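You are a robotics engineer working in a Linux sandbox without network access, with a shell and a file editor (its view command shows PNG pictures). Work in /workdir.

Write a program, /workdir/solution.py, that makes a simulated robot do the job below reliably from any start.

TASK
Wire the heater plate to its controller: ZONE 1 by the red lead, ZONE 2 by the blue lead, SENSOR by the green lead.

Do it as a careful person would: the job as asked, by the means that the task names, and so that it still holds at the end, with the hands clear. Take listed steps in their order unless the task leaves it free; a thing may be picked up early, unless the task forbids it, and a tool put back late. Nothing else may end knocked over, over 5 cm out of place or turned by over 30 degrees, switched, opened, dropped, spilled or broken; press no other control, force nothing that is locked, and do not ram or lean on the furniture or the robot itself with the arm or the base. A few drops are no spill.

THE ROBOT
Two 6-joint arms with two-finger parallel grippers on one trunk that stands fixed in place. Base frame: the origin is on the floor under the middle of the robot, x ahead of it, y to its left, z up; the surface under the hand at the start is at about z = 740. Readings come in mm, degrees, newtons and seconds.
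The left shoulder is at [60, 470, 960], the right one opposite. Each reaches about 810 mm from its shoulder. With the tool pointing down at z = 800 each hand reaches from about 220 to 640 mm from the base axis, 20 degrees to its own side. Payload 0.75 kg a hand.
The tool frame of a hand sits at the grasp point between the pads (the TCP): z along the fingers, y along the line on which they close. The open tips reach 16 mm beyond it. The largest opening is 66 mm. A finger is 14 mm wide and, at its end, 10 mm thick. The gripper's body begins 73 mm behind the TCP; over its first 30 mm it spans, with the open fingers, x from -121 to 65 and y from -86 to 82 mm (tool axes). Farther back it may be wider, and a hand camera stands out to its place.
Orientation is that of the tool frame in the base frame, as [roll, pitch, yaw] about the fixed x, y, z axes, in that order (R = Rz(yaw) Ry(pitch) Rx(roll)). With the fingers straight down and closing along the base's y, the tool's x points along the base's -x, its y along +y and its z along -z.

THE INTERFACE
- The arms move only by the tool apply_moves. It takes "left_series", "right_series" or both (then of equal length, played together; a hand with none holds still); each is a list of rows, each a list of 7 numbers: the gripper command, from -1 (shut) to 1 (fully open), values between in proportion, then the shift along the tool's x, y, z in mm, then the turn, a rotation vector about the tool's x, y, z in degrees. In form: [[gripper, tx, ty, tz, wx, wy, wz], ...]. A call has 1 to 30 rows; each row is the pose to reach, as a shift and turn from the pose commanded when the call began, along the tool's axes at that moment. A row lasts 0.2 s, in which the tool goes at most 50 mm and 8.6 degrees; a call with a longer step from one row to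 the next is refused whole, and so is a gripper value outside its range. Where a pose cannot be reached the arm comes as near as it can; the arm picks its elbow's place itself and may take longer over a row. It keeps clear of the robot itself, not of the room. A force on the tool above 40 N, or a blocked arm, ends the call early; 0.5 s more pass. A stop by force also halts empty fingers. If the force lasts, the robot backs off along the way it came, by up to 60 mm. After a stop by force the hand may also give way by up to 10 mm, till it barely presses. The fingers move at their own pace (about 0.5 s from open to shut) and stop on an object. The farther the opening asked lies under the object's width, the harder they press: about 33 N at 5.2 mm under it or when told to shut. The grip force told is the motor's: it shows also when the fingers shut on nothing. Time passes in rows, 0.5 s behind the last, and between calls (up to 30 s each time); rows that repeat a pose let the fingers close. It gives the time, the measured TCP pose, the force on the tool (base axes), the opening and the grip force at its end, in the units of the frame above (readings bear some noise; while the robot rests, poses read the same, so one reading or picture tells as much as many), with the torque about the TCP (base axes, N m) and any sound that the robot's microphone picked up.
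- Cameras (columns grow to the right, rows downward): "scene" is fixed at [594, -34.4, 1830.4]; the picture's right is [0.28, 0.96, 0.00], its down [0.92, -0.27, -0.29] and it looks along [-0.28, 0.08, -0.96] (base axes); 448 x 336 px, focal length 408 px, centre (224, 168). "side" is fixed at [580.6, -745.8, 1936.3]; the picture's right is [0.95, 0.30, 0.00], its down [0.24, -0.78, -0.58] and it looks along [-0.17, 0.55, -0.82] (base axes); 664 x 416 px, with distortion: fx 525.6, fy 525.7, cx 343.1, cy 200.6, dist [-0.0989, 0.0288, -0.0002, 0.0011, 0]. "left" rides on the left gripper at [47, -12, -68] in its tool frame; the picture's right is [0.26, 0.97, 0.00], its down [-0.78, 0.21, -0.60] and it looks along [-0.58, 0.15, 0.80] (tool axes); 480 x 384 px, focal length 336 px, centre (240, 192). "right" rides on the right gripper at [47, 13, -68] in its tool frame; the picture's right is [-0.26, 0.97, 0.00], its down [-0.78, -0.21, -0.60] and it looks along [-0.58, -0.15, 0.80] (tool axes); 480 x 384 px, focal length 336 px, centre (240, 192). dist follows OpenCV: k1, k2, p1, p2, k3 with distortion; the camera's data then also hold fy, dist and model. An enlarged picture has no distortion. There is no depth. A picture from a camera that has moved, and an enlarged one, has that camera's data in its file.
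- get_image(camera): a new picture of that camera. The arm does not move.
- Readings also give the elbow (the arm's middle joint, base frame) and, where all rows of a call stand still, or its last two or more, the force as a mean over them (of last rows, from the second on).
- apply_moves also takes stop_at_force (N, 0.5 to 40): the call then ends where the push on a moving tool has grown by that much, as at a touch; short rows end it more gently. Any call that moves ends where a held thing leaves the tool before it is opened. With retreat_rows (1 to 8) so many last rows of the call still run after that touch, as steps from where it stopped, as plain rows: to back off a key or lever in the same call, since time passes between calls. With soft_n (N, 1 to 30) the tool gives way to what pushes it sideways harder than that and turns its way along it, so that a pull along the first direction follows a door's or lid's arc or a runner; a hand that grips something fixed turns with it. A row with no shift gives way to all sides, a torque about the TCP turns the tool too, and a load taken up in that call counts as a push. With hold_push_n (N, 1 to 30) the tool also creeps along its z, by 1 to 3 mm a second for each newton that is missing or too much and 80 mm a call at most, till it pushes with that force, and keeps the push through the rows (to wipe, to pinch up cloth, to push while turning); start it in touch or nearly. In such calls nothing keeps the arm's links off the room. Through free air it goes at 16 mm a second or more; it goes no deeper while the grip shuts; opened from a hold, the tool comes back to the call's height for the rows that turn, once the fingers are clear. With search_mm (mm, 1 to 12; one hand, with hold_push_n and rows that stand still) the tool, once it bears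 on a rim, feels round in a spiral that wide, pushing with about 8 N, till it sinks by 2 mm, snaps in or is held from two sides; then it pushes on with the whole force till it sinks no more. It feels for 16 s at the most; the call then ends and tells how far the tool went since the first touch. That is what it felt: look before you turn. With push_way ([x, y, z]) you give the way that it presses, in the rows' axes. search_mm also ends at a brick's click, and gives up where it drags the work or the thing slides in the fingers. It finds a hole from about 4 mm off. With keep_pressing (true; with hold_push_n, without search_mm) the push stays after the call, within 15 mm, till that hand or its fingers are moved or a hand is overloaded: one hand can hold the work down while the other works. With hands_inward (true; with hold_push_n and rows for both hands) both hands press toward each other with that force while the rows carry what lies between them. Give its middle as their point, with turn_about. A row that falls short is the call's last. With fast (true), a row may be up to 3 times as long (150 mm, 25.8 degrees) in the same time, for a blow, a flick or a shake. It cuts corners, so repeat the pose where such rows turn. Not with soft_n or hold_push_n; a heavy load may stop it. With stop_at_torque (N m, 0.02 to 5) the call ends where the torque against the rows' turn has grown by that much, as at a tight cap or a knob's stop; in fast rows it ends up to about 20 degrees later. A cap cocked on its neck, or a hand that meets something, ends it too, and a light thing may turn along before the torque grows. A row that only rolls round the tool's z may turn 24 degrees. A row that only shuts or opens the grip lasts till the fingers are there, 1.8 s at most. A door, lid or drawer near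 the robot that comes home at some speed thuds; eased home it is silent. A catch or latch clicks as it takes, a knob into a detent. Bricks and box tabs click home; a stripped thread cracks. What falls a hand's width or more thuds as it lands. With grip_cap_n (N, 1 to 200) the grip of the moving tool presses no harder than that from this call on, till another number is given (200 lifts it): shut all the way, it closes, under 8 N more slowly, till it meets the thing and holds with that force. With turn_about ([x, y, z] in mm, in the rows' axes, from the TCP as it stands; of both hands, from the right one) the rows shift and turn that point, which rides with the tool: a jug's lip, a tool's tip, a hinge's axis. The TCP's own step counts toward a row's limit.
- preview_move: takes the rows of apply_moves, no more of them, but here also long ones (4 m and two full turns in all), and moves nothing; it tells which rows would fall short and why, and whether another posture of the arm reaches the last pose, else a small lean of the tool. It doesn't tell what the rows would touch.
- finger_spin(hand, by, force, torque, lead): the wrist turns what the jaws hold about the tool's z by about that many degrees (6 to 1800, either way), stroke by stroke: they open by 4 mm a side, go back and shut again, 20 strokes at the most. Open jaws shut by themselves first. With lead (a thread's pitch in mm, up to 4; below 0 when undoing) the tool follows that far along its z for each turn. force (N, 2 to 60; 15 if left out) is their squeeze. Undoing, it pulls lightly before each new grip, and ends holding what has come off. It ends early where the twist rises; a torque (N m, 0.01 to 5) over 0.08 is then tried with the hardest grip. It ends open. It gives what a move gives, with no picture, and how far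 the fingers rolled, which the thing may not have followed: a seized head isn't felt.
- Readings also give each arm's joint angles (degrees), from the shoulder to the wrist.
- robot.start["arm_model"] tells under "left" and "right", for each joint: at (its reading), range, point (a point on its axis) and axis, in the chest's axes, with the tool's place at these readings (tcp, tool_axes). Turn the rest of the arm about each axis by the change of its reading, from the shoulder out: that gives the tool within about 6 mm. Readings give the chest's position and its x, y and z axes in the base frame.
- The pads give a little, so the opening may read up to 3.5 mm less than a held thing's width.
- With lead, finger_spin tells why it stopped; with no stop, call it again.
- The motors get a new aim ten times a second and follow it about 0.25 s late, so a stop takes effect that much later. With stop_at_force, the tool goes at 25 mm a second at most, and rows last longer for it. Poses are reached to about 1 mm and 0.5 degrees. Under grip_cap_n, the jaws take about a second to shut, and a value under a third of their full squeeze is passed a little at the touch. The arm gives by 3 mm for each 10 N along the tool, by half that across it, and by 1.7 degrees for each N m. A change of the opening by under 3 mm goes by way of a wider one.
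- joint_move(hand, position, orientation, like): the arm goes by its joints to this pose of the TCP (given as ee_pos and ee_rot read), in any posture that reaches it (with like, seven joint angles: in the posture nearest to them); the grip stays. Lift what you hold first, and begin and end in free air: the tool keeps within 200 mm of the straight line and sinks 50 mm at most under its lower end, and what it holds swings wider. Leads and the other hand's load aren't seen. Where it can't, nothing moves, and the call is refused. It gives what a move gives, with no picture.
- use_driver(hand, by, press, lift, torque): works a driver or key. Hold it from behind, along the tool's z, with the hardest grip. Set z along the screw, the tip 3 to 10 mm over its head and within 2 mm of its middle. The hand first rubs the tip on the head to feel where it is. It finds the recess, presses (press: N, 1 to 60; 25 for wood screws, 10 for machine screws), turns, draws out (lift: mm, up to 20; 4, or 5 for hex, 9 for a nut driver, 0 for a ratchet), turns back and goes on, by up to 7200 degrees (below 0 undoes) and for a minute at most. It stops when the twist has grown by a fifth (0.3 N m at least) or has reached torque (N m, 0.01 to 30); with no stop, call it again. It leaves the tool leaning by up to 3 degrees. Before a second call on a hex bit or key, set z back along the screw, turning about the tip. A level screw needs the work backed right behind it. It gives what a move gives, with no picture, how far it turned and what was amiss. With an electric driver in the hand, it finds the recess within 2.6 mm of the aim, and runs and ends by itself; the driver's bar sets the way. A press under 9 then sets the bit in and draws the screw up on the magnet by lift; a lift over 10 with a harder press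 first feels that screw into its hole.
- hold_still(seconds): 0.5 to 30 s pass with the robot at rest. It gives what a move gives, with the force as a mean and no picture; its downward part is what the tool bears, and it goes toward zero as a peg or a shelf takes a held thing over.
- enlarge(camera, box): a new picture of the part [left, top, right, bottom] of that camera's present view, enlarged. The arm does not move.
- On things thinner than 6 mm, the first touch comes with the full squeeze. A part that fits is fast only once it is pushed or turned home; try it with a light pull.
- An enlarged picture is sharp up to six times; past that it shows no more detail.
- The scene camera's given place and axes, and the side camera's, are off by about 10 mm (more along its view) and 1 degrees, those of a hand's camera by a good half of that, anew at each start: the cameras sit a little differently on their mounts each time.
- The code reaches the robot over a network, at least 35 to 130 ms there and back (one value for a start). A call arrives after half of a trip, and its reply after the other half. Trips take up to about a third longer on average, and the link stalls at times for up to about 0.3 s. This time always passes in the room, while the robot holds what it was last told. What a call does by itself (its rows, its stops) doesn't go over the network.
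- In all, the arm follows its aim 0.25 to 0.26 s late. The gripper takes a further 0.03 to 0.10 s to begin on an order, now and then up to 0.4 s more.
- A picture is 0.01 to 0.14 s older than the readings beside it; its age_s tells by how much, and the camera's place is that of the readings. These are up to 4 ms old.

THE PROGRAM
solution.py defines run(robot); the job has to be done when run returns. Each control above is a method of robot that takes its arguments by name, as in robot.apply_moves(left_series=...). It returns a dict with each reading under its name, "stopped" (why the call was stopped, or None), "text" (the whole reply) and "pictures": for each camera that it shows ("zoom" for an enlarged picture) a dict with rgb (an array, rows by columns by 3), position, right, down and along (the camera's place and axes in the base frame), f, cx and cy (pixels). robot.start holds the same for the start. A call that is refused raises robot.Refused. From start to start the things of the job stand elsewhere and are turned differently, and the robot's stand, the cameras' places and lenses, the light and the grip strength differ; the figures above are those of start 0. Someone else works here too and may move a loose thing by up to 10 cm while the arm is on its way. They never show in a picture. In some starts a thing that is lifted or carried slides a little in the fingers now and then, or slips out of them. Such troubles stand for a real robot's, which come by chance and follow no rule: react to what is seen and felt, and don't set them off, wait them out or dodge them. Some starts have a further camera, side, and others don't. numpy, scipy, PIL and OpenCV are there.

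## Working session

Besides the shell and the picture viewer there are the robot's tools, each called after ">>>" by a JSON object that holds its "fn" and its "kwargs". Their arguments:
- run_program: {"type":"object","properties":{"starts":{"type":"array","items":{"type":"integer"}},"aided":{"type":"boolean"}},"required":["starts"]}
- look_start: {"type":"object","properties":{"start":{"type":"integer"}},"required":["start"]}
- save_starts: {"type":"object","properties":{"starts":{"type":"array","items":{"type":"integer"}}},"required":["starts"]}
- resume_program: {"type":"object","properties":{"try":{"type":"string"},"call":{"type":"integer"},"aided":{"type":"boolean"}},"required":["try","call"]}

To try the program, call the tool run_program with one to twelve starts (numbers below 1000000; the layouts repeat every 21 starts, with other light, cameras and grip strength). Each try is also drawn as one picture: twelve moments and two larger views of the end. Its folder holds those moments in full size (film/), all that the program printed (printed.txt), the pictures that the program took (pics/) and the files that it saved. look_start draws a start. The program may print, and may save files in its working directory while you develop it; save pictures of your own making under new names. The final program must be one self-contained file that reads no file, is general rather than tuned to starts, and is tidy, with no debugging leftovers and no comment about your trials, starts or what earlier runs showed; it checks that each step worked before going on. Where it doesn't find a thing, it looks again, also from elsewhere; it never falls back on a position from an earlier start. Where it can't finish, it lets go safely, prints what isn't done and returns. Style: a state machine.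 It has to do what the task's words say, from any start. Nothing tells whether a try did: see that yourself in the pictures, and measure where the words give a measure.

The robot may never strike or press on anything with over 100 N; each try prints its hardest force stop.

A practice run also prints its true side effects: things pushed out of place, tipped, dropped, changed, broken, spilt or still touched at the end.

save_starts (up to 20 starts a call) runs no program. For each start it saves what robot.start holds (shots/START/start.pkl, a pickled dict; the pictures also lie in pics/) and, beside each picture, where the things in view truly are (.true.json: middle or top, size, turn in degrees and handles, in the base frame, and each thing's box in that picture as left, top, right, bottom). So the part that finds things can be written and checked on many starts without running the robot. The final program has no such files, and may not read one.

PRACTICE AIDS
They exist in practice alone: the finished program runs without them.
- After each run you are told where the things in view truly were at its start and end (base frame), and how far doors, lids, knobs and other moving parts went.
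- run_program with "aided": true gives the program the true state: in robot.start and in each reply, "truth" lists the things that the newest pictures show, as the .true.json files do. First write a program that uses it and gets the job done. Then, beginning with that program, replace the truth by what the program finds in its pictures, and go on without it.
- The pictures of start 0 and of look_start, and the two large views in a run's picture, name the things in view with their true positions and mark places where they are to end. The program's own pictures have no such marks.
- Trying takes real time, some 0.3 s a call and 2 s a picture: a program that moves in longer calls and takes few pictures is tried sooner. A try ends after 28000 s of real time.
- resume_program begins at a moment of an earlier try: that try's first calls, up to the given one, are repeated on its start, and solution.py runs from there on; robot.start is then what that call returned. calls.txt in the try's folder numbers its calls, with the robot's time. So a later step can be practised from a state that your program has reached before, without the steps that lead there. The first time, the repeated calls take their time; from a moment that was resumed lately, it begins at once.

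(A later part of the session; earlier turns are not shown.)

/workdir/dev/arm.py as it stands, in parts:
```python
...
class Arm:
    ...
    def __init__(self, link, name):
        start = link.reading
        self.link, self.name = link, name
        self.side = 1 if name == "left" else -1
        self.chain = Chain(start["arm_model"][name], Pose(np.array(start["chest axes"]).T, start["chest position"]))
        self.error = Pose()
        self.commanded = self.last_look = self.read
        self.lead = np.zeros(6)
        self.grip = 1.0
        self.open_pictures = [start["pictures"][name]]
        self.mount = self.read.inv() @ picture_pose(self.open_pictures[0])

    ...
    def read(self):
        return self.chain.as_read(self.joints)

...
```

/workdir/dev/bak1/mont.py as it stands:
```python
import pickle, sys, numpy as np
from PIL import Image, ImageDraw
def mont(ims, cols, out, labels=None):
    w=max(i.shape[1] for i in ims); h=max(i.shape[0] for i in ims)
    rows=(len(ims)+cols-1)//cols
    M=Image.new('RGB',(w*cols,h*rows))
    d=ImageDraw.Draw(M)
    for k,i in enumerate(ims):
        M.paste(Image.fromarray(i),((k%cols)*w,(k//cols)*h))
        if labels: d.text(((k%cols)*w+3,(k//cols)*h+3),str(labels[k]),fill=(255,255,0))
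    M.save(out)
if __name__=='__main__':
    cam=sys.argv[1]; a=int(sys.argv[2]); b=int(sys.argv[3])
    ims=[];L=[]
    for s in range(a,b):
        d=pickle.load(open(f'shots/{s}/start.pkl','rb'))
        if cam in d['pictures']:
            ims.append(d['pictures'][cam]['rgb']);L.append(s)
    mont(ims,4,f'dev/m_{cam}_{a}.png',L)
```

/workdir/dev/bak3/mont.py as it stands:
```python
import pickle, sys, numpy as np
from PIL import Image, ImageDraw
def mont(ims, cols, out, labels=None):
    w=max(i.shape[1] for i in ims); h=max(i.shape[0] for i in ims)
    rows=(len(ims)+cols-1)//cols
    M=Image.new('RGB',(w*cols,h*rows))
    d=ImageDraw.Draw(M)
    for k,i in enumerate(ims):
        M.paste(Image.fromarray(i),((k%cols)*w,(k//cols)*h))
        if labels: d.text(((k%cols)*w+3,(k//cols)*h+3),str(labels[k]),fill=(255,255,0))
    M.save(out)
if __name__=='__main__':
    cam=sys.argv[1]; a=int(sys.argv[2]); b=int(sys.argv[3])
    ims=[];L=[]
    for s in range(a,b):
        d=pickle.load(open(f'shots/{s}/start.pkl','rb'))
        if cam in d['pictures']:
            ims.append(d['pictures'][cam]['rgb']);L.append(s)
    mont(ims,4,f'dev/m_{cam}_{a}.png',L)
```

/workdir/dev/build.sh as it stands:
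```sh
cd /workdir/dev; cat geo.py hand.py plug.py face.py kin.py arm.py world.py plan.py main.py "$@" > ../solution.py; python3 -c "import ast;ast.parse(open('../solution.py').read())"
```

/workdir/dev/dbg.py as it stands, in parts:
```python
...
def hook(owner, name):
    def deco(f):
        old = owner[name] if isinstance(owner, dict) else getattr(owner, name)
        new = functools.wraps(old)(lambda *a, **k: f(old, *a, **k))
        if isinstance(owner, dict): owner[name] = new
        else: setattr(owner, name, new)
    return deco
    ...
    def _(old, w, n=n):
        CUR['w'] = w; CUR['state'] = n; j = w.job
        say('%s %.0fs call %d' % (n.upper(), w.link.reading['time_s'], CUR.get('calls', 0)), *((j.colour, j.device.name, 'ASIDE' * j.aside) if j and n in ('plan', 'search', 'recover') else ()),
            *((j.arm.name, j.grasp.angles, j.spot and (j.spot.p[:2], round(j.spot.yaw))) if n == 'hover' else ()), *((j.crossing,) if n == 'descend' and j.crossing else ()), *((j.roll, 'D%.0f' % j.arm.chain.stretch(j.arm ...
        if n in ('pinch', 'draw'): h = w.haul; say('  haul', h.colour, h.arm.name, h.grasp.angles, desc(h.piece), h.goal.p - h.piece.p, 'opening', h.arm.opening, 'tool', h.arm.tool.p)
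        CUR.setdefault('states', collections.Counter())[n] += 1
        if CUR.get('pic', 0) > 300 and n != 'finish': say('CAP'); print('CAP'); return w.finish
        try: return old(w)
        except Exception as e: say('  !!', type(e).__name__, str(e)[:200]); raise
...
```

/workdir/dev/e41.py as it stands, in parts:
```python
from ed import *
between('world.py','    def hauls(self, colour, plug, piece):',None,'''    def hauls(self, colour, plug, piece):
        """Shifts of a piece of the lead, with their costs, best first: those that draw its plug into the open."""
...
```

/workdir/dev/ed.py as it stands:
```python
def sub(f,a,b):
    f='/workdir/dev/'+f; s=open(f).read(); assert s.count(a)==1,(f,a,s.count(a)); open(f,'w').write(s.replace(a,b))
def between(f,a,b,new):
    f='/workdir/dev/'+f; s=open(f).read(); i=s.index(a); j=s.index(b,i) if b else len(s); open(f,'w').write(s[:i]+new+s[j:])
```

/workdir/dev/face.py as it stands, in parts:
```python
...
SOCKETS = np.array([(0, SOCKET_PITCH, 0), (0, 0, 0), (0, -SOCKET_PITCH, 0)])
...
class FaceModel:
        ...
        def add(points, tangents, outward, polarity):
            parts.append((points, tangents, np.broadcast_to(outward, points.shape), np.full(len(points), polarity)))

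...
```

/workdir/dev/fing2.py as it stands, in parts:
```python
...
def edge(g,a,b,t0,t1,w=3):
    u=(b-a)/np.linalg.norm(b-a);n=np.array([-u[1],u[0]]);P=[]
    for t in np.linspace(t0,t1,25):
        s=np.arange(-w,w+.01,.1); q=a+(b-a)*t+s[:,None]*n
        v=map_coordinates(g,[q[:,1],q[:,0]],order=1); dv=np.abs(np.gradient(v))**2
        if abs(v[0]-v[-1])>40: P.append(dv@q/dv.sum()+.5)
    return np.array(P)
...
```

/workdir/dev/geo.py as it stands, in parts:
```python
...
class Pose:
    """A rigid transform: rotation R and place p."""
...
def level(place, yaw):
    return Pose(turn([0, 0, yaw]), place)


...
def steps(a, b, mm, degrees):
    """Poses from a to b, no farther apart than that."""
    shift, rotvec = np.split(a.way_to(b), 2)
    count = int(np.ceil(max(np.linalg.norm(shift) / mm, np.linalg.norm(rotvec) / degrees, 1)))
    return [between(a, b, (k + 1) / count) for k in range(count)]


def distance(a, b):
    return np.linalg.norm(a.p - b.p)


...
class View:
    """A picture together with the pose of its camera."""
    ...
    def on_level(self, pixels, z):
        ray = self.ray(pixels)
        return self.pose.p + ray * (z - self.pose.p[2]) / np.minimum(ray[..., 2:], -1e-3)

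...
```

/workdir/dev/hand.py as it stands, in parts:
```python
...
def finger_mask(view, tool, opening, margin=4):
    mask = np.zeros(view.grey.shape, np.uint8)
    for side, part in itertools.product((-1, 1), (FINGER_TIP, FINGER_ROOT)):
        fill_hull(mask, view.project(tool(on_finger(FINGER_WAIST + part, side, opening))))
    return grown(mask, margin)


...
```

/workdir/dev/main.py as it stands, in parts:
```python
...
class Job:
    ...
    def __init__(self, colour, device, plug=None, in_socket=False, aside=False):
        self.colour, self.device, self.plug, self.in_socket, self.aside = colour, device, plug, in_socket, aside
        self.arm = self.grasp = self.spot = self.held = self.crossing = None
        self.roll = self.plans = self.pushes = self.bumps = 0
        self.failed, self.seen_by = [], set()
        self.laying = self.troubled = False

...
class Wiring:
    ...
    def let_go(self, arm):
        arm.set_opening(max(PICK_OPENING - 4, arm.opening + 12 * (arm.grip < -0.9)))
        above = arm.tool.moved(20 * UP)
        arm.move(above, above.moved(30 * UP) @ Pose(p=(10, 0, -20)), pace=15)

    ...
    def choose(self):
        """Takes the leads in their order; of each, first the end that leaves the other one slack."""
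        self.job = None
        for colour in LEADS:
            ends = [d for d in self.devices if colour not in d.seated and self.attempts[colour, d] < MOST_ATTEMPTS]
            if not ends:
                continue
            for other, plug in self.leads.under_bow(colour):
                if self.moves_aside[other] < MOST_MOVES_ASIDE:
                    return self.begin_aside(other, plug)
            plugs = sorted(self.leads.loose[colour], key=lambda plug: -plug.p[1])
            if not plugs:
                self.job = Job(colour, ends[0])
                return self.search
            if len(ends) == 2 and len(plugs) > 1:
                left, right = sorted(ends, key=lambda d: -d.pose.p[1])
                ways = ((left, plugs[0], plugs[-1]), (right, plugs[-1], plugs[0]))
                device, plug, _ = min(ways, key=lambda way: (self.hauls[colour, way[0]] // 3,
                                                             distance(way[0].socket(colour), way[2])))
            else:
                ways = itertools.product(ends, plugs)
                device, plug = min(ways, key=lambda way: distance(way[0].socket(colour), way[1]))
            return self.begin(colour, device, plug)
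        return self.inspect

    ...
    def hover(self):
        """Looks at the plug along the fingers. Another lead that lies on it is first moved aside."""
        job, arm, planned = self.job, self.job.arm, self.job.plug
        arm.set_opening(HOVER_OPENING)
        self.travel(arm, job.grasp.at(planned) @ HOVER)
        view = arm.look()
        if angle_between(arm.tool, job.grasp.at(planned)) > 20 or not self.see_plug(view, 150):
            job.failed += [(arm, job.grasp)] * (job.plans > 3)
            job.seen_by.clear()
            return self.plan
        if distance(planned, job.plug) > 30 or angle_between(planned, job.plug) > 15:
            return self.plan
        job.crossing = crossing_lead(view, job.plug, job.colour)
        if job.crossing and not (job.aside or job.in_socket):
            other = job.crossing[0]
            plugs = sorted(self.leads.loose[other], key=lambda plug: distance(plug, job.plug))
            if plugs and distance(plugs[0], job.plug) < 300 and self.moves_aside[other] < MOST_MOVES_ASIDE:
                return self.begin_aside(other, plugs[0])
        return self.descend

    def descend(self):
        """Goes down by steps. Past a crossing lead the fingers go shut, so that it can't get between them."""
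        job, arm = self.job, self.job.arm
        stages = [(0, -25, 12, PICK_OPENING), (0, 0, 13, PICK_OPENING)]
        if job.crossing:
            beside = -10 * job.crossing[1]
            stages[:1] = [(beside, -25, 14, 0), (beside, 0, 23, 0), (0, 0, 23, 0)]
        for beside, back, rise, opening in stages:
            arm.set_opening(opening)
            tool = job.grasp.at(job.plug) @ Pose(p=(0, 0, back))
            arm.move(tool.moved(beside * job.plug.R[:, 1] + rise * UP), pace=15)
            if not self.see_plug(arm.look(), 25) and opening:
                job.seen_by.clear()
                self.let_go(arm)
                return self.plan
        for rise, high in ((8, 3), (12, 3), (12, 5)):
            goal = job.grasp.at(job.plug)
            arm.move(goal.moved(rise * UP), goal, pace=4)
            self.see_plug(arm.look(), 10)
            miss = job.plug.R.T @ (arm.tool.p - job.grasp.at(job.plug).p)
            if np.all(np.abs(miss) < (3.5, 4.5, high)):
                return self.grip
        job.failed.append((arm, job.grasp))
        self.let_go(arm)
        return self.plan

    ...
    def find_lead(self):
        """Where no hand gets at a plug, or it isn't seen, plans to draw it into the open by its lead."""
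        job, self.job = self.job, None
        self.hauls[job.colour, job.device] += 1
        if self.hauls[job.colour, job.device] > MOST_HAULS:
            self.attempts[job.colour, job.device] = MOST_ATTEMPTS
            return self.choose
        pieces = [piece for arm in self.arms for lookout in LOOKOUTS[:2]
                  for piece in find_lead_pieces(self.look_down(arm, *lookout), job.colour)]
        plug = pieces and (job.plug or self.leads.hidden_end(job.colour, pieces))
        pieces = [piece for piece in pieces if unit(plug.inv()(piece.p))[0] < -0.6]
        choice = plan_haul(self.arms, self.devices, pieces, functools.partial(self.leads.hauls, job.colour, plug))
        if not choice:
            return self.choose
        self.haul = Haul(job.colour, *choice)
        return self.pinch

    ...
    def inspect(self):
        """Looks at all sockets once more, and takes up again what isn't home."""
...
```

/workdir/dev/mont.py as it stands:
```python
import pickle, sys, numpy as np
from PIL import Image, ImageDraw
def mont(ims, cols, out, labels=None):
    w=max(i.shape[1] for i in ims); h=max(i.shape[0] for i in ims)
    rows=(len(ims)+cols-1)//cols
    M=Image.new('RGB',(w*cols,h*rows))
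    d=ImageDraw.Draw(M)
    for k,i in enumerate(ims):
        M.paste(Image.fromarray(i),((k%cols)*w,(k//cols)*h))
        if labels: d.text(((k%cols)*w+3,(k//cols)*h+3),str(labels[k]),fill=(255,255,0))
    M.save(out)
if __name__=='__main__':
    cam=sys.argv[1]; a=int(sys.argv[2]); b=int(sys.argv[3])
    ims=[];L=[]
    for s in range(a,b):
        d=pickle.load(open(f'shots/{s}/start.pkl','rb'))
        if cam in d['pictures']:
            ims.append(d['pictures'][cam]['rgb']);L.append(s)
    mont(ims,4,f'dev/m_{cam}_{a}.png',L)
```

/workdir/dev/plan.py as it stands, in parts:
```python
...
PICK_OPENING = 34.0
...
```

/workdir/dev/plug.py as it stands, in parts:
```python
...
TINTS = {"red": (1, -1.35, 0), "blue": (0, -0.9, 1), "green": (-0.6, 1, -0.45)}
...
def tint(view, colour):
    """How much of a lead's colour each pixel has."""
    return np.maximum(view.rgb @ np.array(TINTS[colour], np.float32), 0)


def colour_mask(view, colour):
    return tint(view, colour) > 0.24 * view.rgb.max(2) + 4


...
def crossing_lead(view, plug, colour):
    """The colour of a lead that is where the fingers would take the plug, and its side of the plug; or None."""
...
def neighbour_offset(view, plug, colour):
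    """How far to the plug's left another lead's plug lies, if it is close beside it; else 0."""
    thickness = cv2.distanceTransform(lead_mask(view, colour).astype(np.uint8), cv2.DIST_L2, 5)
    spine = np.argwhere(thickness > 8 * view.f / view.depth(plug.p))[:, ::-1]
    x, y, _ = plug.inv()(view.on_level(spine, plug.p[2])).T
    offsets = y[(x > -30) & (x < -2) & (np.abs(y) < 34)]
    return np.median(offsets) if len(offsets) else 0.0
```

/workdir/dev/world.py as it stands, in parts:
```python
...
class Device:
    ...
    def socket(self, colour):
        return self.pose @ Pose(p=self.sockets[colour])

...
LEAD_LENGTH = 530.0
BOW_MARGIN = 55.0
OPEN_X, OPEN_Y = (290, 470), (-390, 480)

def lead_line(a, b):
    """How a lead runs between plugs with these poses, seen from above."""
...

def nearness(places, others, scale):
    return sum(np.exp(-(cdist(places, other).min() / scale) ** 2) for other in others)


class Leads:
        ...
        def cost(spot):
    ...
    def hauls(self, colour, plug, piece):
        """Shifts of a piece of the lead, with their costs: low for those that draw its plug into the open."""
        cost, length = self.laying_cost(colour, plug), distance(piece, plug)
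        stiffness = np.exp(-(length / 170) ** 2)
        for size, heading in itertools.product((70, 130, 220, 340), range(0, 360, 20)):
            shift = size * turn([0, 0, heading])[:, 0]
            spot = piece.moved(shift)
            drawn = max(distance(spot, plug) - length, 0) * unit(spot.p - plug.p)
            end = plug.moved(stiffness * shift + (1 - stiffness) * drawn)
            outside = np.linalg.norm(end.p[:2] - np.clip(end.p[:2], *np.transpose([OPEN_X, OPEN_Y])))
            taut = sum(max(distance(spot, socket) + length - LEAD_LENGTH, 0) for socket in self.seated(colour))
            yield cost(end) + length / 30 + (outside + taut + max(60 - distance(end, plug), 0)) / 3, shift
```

```bash
cd /workdir/dev; cat > t42.py <<'E'
from tl import *
import os,re
for f in ('arm','world'): exec(open(f'/workdir/dev/{f}.py').read())
SL={'red':(0,2),'blue':(1,0),'green':(2,1)}
for d in sorted(glob.glob('/workdir/runs/02[3-5]*'),key=lambda d:int(d.split('start')[1])%21):
    if not os.path.exists(d+'/log.pkl'): continue
    L=[a for k,h,a in pickle.load(open(d+'/log.pkl','rb')) if k=='pic']
    known={c:[] for c in SL}; done=set(); out=[]; pending=None
    for i,a in enumerate(L):
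        T=a['truth'] or []
        if a['state']=='verify' and a['colour'] not in done:
            c=a['colour']; done.add(c); faces=[Pose(*f) for f in a['faces']]
            s=[faces[k]@Pose(p=SOCKETS[SL[c][k]]) for k in (0,1)]
            k=a['device']; pl=sorted(before[c],key=lambda p:-p.p[1])
            if len(pl)==2:
                w=[(distance(s[j],pl[1-j]),lead_line(s[j],pl[1-j])[:,0].min()) for j in (0,1)]
                mids=[t['centre'][0] for b in L[i:i+5] for t in b['truth'] or [] if t['name']==c+' lead']
                out.append('%s %s %3d x%3d (true %3s) alt %3d x%3d'%(c[0],'CH'[k],*w[k],int(mids[0]) if mids else '-',*w[1-k]))
        for t in T:
            c=t['name'].split()[0]
            if t['name'].endswith('plug') and t['centre'][2]<756:
                p=level(t['centre'],t['yaw']+90)@Pose(p=(16,0,0))
                known[c]=[p]+sorted([q for q in known[c] if distance(q,p)>130],key=lambda q:-distance(q,p))[:1]
        if a['state']=='hover': before={c:list(v) for c,v in known.items()}
    print('%2d'%(int(d.split('start')[1])%21),' | '.join(out))
E
python3 t42.py
```

```text
 0 r C 373 x264 (true 369) alt 586 x420 | b C 433 x223 (true 311) alt 450 x258 | g H 408 x238 (true 360) alt 481 x249
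 0 r C 373 x255 (true 372) alt 586 x420 | b C 432 x220 (true 311) alt 449 x260 | g H 407 x232 (true 360) alt 481 x251
 1 r C 512 x443 (true 440) alt 496 x316 | b C 427 x259 (true 343) alt 512 x336 | g C 464 x219 (true 322) alt 557 x246
 2 r H 381 x290 (true 350) alt 515 x338 | b H 335 x196 (true 298) alt 497 x309 | g C 453 x220 (true 327) alt 454 x207
 2 r H 383 x263 (true 354) alt 592 x441 | b H 335 x195 (true 299) alt 491 x308 | g C 452 x220 (true 328) alt 454 x207
 3 r C 493 x346 (true 411) alt 528 x412 | b H 354 x254 (true 340) alt 540 x337 | g H 472 x219 (true 320) alt 504 x253
 3 r C 495 x346 (true 401) alt 526 x412 | b H 298 x201 (true 306) alt 634 x374 | g H 468 x218 (true 320) alt 505 x254
 4 r C 515 x347 (true 406) alt 516 x398 | b C 364 x234 (true 417) alt 528 x373 | g C 432 x199 (true 303) alt 527 x270
 5 r C 405 x248 (true 351) alt 631 x272 | b H 444 x293 (true 407) alt 479 x273 | g H 466 x279 (true 388) alt 516 x242
 5 r C 405 x251 (true 351) alt 633 x270 | b H 457 x343 (true 416) alt 440 x260 | g H 488 x294 (true 423) alt 503 x253
 6 r C 484 x389 (true 414) alt 543 x418 | b H 315 x176 (true 292) alt 560 x351 | g C 449 x229 (true 308) alt 467 x248
 6 r C 484 x388 (true 412) alt 542 x407 | b H 339 x208 (true 307) alt 563 x354 | g C 460 x241 (true 310) alt 478 x241
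 7 r H 397 x287 (true 358) alt 626 x437 | b C 450 x243 (true 332) alt 460 x231 | g H 411 x206 (true 278) alt 494 x292
 8 r C 369 x280 (true 391) alt 604 x493 | b C 398 x197 (true 330) alt 508 x328 | g H 439 x244 (true 336) alt 449 x302
 8 r C 370 x279 (true 398) alt 602 x492 | b C 403 x198 (true 332) alt 491 x312 | g H 438 x243 (true 337) alt 449 x302
 8 
 9 r C 429 x211 (true 295) alt 578 x344 | b H 335 x188 (true 299) alt 455 x275 | g C 429 x184 (true 286) alt 449 x179
10 r H 340 x253 (true 361) alt 596 x450 | b H 375 x215 (true 321) alt 428 x260 | g H 362 x157 (true 265) alt 502 x260
11 r C 457 x318 (true 428) alt 589 x437 | b H 418 x326 (true 423) alt 480 x330 | g C 413 x231 (true 343) alt 548 x320
12 r C 397 x304 (true 408) alt 647 x290 | b H 399 x338 (true 438) alt 416 x252 | g C 475 x258 (true 372) alt 496 x287
13 r C 436 x272 (true 358) alt 619 x401 | b C 381 x203 (true 315) alt 578 x266 | g C 462 x228 (true 334) alt 528 x288
14 r C 453 x357 (true 402) alt 564 x314 | b H 421 x266 (true 395) alt 462 x305 | g C 476 x225 (true 310) alt 472 x235
14 r C 452 x357 (true 400) alt 567 x315 | b H 404 x263 (true 391) alt 486 x313 | g C 475 x225 (true 311) alt 477 x236
15 r C 443 x440 (true 462) alt 433 x352 | b H 344 x207 (true 364) alt 561 x416 | g C 439 x262 (true 336) alt 477 x262
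15 r C 456 x420 (true 464) alt 529 x409 | b H 344 x205 (true 340) alt 558 x413 | g C 439 x268 (true 341) alt 495 x270
16 r C 439 x322 (true 380) alt 571 x386 | b H 335 x272 (true 387) alt 516 x421 | g C 408 x239 (true 354) alt 479 x354
17 r C 372 x287 (true 381) alt 618 x326 | b H 259 x157 (true 273) alt 505 x413 | g C 423 x207 (true 309) alt 425 x197
18 r C 435 x302 (true 373) alt 618 x411 | b H 380 x331 (true 449) alt 525 x379 | g C 483 x219 (true 316) alt 486 x253
19 r C 443 x308 (true 375) alt 583 x359 | b H 380 x248 (true 396) alt 503 x312 | g C 467 x198 (true 305) alt 507 x217
20 r C 430 x279 (true 349) alt 540 x359 | b H 368 x239 (true 375) alt 463 x281 | g C 425 x196 (true 299) alt 478 x208
```

```bash
cd /workdir/dev; cat > edge.py <<'E'
"""least x of each lead in the survey pictures: edge.py 023 024"""
from tl import *
import os
ds=[d for r in sys.argv[1:] for d in glob.glob(f'/workdir/runs/{r}*') if os.path.exists(d+'/log.pkl')]
for d in sorted(ds,key=lambda d:int(d.split('start')[1])%21):
    L=[a for k,h,a in pickle.load(open(d+'/log.pkl','rb')) if k=='pic']
    out={c:[] for c in TINTS}; last=-5
    for a in L:
        if a['state']=='survey':
            tool=Pose(*a['tool']); v=View(a['picture'],tool@Pose(*a['mount'])); v.hidden=finger_mask(v,tool,a['opening'])
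            for c in TINTS:
                if a['n']>last+1: out[c].append(999)
                P=v.on_level(np.argwhere(colour_mask(v,c)&~v.hidden&(tint(v,c)>25))[:,::-1],744)
                P=P[(P[:,0]>150)&(P[:,0]<600)&(np.abs(P[:,1])<480)]
                if len(P)>40: out[c][-1]=min(out[c][-1],int(np.sort(P[:,0])[20]+3))
            last=a['n']
    print('%2d'%(int(d.split('start')[1])%21),os.path.basename(d),' '.join(f'{c[0]}{v}' for c,v in out.items() if min(v)<262))
E
python3 edge.py 023 024 025
```

```text
 0 023_start0 g[318, 281, 284, 259]
 0 025_start21 g[318, 281, 283, 260]
 1 023_start1 g[227, 231, 230]
 2 023_start2 b[324, 324, 325, 259] g[236, 236, 237, 240]
 2 024_start2 b[323, 325, 257] g[235, 237, 237]
 3 024_start3 g[227, 227, 234, 235]
 3 025_start24 g[226, 225, 230, 227]
 4 024_start4 g[250, 250, 250, 250]
 5 023_start5 r[257, 258, 343, 346, 349] g[236, 237, 256, 260, 261]
 5 023_start26 r[259, 257, 342, 363, 365, 358] g[239, 238, 258, 264, 266, 298]
 6 023_start6 g[254, 254, 256, 223]
 6 025_start27 g[251, 251, 251, 250]
 7 023_start7 b[249, 250, 282]Traceback (most recent call last):
  File "/workdir/dev/edge.py", line 17, in <module>
    print('%2d'%(int(d.split('start')[1])%21),os.path.basename(d),' '.join(f'{c[0]}{v}' for c,v in out.items() if min(v)<262))
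                                                                  ~~~~~~~~^^^^^^^^^^^^^^^^^^^^^^^^^^^^^^^^^^^^^^^^^^^^^^^^^^^
  File "/workdir/dev/edge.py", line 17, in <genexpr>
    print('%2d'%(int(d.split('start')[1])%21),os.path.basename(d),' '.join(f'{c[0]}{v}' for c,v in out.items() if min(v)<262))
                                                                                                                  ~~~^^^
ValueError: min() iterable argument is empty
```

```bash
cd /workdir/dev; python3 - <<'E'
from ed import *
sub('world.py','''def nearness(''','''def half_wired_cost(socket, plug):
    """Grows as the lead between a socket and its loose plug is taut, or bows out toward the table's edge."""
    span = distance(socket, plug)
    return 0.15 * span + max(span - LEAD_LENGTH + 50, 0) + max(EDGE_X + 40 - lead_line(socket, plug)[:, 0].min(), 0)


def nearness(''')
sub('world.py','''OPEN_X, OPEN_Y =''','''EDGE_X = 215.0
OPEN_X, OPEN_Y =''')
sub('world.py','''        stiffness = np.exp(-(length / 170) ** 2)
''','''        stiffness = np.exp(-(length / 170) ** 2)
        at_risk = [end for end in self.loose[colour] if distance(end, plug) > 130 and end.p[0] < EDGE_X + 150]
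''')
sub('world.py','''            yield cost(end) + length / 30 + (outside + taut + max(60 - distance(end, plug), 0)) / 3, shift
''','''            shoved = sum(max(distance(piece, other) - distance(spot, other) - 30, 0) for other in at_risk)
            faults = outside + taut + shoved + max(EDGE_X + 100 - spot.p[0], 0) + max(60 - distance(end, plug), 0)
            yield cost(end) + length / 30 + faults / 3, shift
''')
sub('main.py','''        """Takes the leads in their order; of each, first the end that leaves the other one slack."""''','''        """Takes the leads in their order; of each, first the end that leaves the other one lying best."""''')
sub('main.py','''                                                             distance(way[0].socket(colour), way[2])))''','''                                                             half_wired_cost(way[0].socket(colour), way[2])))''')
sub('main.py','''        self.roll = self.plans = self.pushes = self.bumps = 0
''','''        self.roll = self.neighbour = self.plans = self.pushes = self.bumps = 0
''')
sub('main.py','''        job.crossing = crossing_lead(view, job.plug, job.colour)
''','''        job.neighbour = neighbour_offset(view, job.plug, job.colour)
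        job.crossing = None if job.neighbour else crossing_lead(view, job.plug, job.colour)
''')
sub('main.py','''        """Goes down by steps. Past a crossing lead the fingers go shut, so that it can't get between them."""
''','''        """Goes down by steps, so that nothing else gets between the fingers.

        Past a crossing lead they go shut. Beside another plug, one finger goes into the gap and pushes that away.
        """
''')
sub('main.py','''            stages[:1] = [(beside, -25, 14, 0), (beside, 0, 23, 0), (0, 0, 23, 0)]
''','''            stages[:1] = [(beside, -25, 14, 0), (beside, 0, 23, 0), (0, 0, 23, 0)]
        elif job.neighbour:
            beside = (job.neighbour - np.sign(job.neighbour) * (PICK_OPENING + 2)) / 2
            stages = [(beside, back, rise, PICK_OPENING) for back, rise in ((-25, 14), (0, 24), (0, 17), (0, 4))]
''')
sub('main.py','''            self.let_go(arm)
            return self.find_lead
''','''            self.let_go(arm)
            job.failed.append((arm, job.grasp))
            return self.plan if len(job.failed) < 3 else self.choose if job.aside else self.find_lead
''')
sub('main.py','''        self.hauls[job.colour, job.device] += 1
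        if self.hauls''','''        self.hauls[job.colour, job.device] += 1
        if self.hauls''')
sub('dbg.py',"*((j.crossing,) if n == 'descend' and j.crossing else ())","*(((j.crossing, round(j.neighbour, 1)),) if n == 'descend' and (j.crossing or j.neighbour) else ())")
E
grep -n "job.held = job.grasp.settled" -B8 -A14 main.py
```

```text
382-        job, arm = self.job, self.job.arm
383-        self.leads.remember(job.colour, job.plug)
384-        try:
385-            arm.set_opening(0)
386-        except Stopped:
387-            arm.set_opening(PICK_OPENING)
388-            arm.move(arm.tool.moved(8 * UP), job.grasp.at(job.plug).moved(2.5 * UP), pace=4)
389-            arm.set_opening(0)
390:        job.held = job.grasp.settled(arm.tool.inv() @ job.plug)
391-        if not job.gripped:
392-            if arm.opening < HELD_WIDTH[0] or job.in_socket:
393-                return self.recover
394-            self.let_go(arm)
395-            job.failed.append((arm, job.grasp))
396-            return self.plan if len(job.failed) < 3 else self.choose if job.aside else self.find_lead
397-        arm.move(arm.tool.moved(-35 * job.socket.R[:, 0] if job.in_socket else 45 * UP), pace=12)
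398-        job.in_socket = False
399-        if not self.see_held(arm.look()):
400-            return self.recover
401-        self.leads.forget(job.colour, job.plug)
402-        return self.carry if job.well_held() and not job.spot else self.set_down
403-
404-    def set_down(self):
```

>>> {"fn": "save_starts", "kwargs": {"starts": [102]}}

```text
shots/102: start.pkl, pics/000_scene.true.json, pics/000_right.true.json, pics/000_left.true.json, pics/000_side.true.json
```

```bash
cd /workdir/dev; python3 - <<'E'
from ed import *
sub('main.py','''            job.failed.append((arm, job.grasp))
            return self.plan if len(job.failed) < 3 else self.choose if job.aside else self.find_lead
''','''            job.held = None
            job.failed.append((arm, job.grasp))
            return self.plan
''')
import pickle
s=pickle.load(open('/workdir/shots/102/start.pkl','rb'))
print([k for k in s])
open('shim.py','w').write('''
SHIM = %r
@hook(globals(), 'run')
def _(old, robot):
    if 'arm_model' not in robot.start:
        r = dict(robot.apply_moves(left_series=[[1, 0, 0, 0, 0, 0, 0]] * 3, right_series=[[1, 0, 0, 0, 0, 0, 0]] * 3))
        r['pictures'] = {h: robot.get_image(camera=h)['pictures'][h] for h in ('left', 'right')}
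        for k, v in SHIM.items(): r.setdefault(k, v)
        robot.start = r
    return old(robot)
@hook(Wiring, 'survey')
def _(old, w):
    if not CUR.get('inspected'):
        CUR['inspected'] = True; w.inspect()
    return old(w)
''' % {k:s[k] for k in ('arm_model','chest axes','chest position')})
E
sh build.sh dbg.py shim.py; sed -n 220,230p ../runs/026_start102/calls.txt | tr '\n' ';'
```

```text
['stopped', 'text', 'time_s', 'left_ee_pos', 'left_ee_rot', 'left_wrist_force', 'left_ft_torque', 'left_grip_width', 'left_finger_force', 'left_joint angles', 'left_elbow', 'right_ee_pos', 'right_ee_rot', 'right_wrist_force', 'right_ft_torque', 'right_grip_width', 'right_finger_force', 'right_joint angles', 'right_elbow', 'chest position', 'chest axes', 'pictures']
220 338.4 s apply_moves;221 339.2 s apply_moves;222 340.2 s apply_moves;223 341.8 s apply_moves;224 341.9 s get_image;225 346.1 s apply_moves;226 349.4 s apply_moves;227 349.4 s get_image;228 351.0 s apply_moves;229 353.9 s apply_moves;230 353.9 s get_image;Traceback (most recent call last):
  File "<stdin>", line 26, in <module>
KeyError: 'arm_model'
```

>>> {"fn": "resume_program", "kwargs": {"try": "026_start102", "call": 227, "aided": true}}

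```text
start 102: the program crashed; ended at 348 s after 0 calls; force stops 0; side effects: none; picture: runs/028_start102/film.png
truly, at the start (base frame, mm): red lead middle [367.0, 127.0, 744.0]; red plug middle [446.0, 391.0, 749.0], turned -49.0 degrees; red plug middle [366.0, -149.0, 749.0], turned -149.0 degrees; blue lead middle [397.0, -72.0, 744.0]; blue plug middle [441.0, 200.0, 749.0], turned -41.0 degrees; blue plug middle [432.0, -345.0, 749.0], turned -141.0 degrees; green lead middle [243.0, -11.0, 744.0]; green plug middle [299.0, 259.0, 749.0], turned -44.0 degrees; green plug middle [265.0, -286.0, 749.0], turned -144.0 degrees; heat controller middle [626.0, 138.0, 805.0], turned -109.0 degrees; heater plate middle [676.0, -158.0, 781.0], turned -97.0 degrees
truly, at the end (base frame, mm): red lead middle [465.0, 28.0, 764.0]; red plug middle [561.0, 226.0, 785.0], turned -109.0 degrees; red plug middle [539.0, -203.0, 786.0], turned -98.0 degrees; blue lead middle [333.0, 24.0, 751.0]; blue plug middle [309.0, 242.0, 749.0], turned -48.0 degrees; blue plug middle [554.0, -80.0, 783.0], turned -96.0 degrees; green lead middle [240.0, -11.0, 744.0]; green plug middle [299.0, 259.0, 749.0], turned -44.0 degrees; green plug middle [265.0, -286.0, 749.0], turned -144.0 degrees; heat controller middle [626.0, 138.0, 805.0], turned -109.0 degrees
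Traceback (most recent call last):
  File "solution.py", line 1923, in _
    try: old(robot)
         ~~~^^^^^^^
  File "solution.py", line 1836, in run
    Wiring(robot).run()
    ~~~~~~^^^^^^^
  File "solution.py", line 1309, in __init__
    self.arms = [Arm(self.link, "left"), Arm(self.link, "right")]
                 ~~~^^^^^^^^^^^^^^^^^^^
  File "solution.py", line 730, in __init__
    self.chain = Chain(start["arm_model"][name], Pose(np.array(start["chest axes"]).T, start["chest position"]))
                                                               ~~~~~^^^^^^^^^^^^^^
KeyError: 'chest axes'

During handling of the above exception, another exception occurred:

Traceback (most recent call last):
  File "solution.py", line 1847, in <lambda>
    new = functools.wraps(old)(lambda *a, **k: f(old, *a, **k))
                                               ~^^^^^^^^^^^^^^
  File "solution.py", line 1926, in _
    pickle.dump(LOG, open('log.pkl', 'wb')); s = CUR['states']
                                                 ~~~^^^^^^^^^^
KeyError: 'states'
```

```bash
cd /workdir/dev; python3 - <<'E'
import pickle
s=pickle.load(open('/workdir/shots/102/start.pkl','rb'))
open('shim.py','w').write('''
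SHIM = %r
@hook(globals(), 'run')
def _(old, robot):
    if 'chest axes' not in robot.start or len(robot.start.get('pictures', ())) < 2:
        r = dict(robot.start); r.update(robot.apply_moves(left_series=[[1, 0, 0, 0, 0, 0, 0]] * 3, right_series=[[1, 0, 0, 0, 0, 0, 0]] * 3))
        r['pictures'] = {h: robot.get_image(camera=h)['pictures'][h] for h in ('left', 'right')}
        for k, v in SHIM.items(): r.setdefault(k, v)
        robot.start = r
    return old(robot)
@hook(Wiring, 'survey')
def _(old, w):
    if not CUR.get('inspected'):
        CUR['inspected'] = True; w.inspect()
    return old(w)
''' % {k:s[k] for k in ('chest axes','chest position')})
E
sh build.sh dbg.py shim.py; tail -15 ../solution.py | head -3
```

```text
SHIM = {'chest axes': [[1.0, 0.0, 0.0], [0.0, 1.0, 0.0], [0.0, 0.0, 1.0]], 'chest position': [-0.0, -0.0, 960.4]}
@hook(globals(), 'run')
```

>>> {"fn": "resume_program", "kwargs": {"try": "026_start102", "call": 227, "aided": true}}

```text
start 102: the program ran to its end; ended at 840 s after 336 calls; force stops 0; side effects: none; picture: runs/029_start102/film.png
truly, at the start (base frame, mm): red lead middle [367.0, 127.0, 744.0]; red plug middle [446.0, 391.0, 749.0], turned -49.0 degrees; red plug middle [366.0, -149.0, 749.0], turned -149.0 degrees; blue lead middle [397.0, -72.0, 744.0]; blue plug middle [441.0, 200.0, 749.0], turned -41.0 degrees; blue plug middle [432.0, -345.0, 749.0], turned -141.0 degrees; green lead middle [243.0, -11.0, 744.0]; green plug middle [299.0, 259.0, 749.0], turned -44.0 degrees; green plug middle [265.0, -286.0, 749.0], turned -144.0 degrees; heat controller middle [626.0, 138.0, 805.0], turned -109.0 degrees; heater plate middle [676.0, -158.0, 781.0], turned -97.0 degrees
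truly, at the end (base frame, mm): red lead middle [475.0, 25.0, 758.0]; red plug middle [560.0, 226.0, 785.0], turned -108.0 degrees; red plug middle [544.0, -204.0, 785.0], turned -97.0 degrees; blue lead middle [410.0, 59.0, 763.0]; blue plug middle [539.0, 168.0, 785.0], turned -109.0 degrees; blue plug middle [558.0, -81.0, 784.0], turned -95.0 degrees; green lead middle [398.0, -4.0, 763.0]; green plug middle [520.0, 109.0, 785.0], turned -109.0 degrees; green plug middle [551.0, -142.0, 784.0], turned -95.0 degrees; heat controller middle [626.0, 138.0, 805.0], turned -109.0 degrees
pics 113 {'hover': 5, 'grip': 5, 'push': 5, 'find_lead': 2, 'draw': 2, 'inspect': 2}
```

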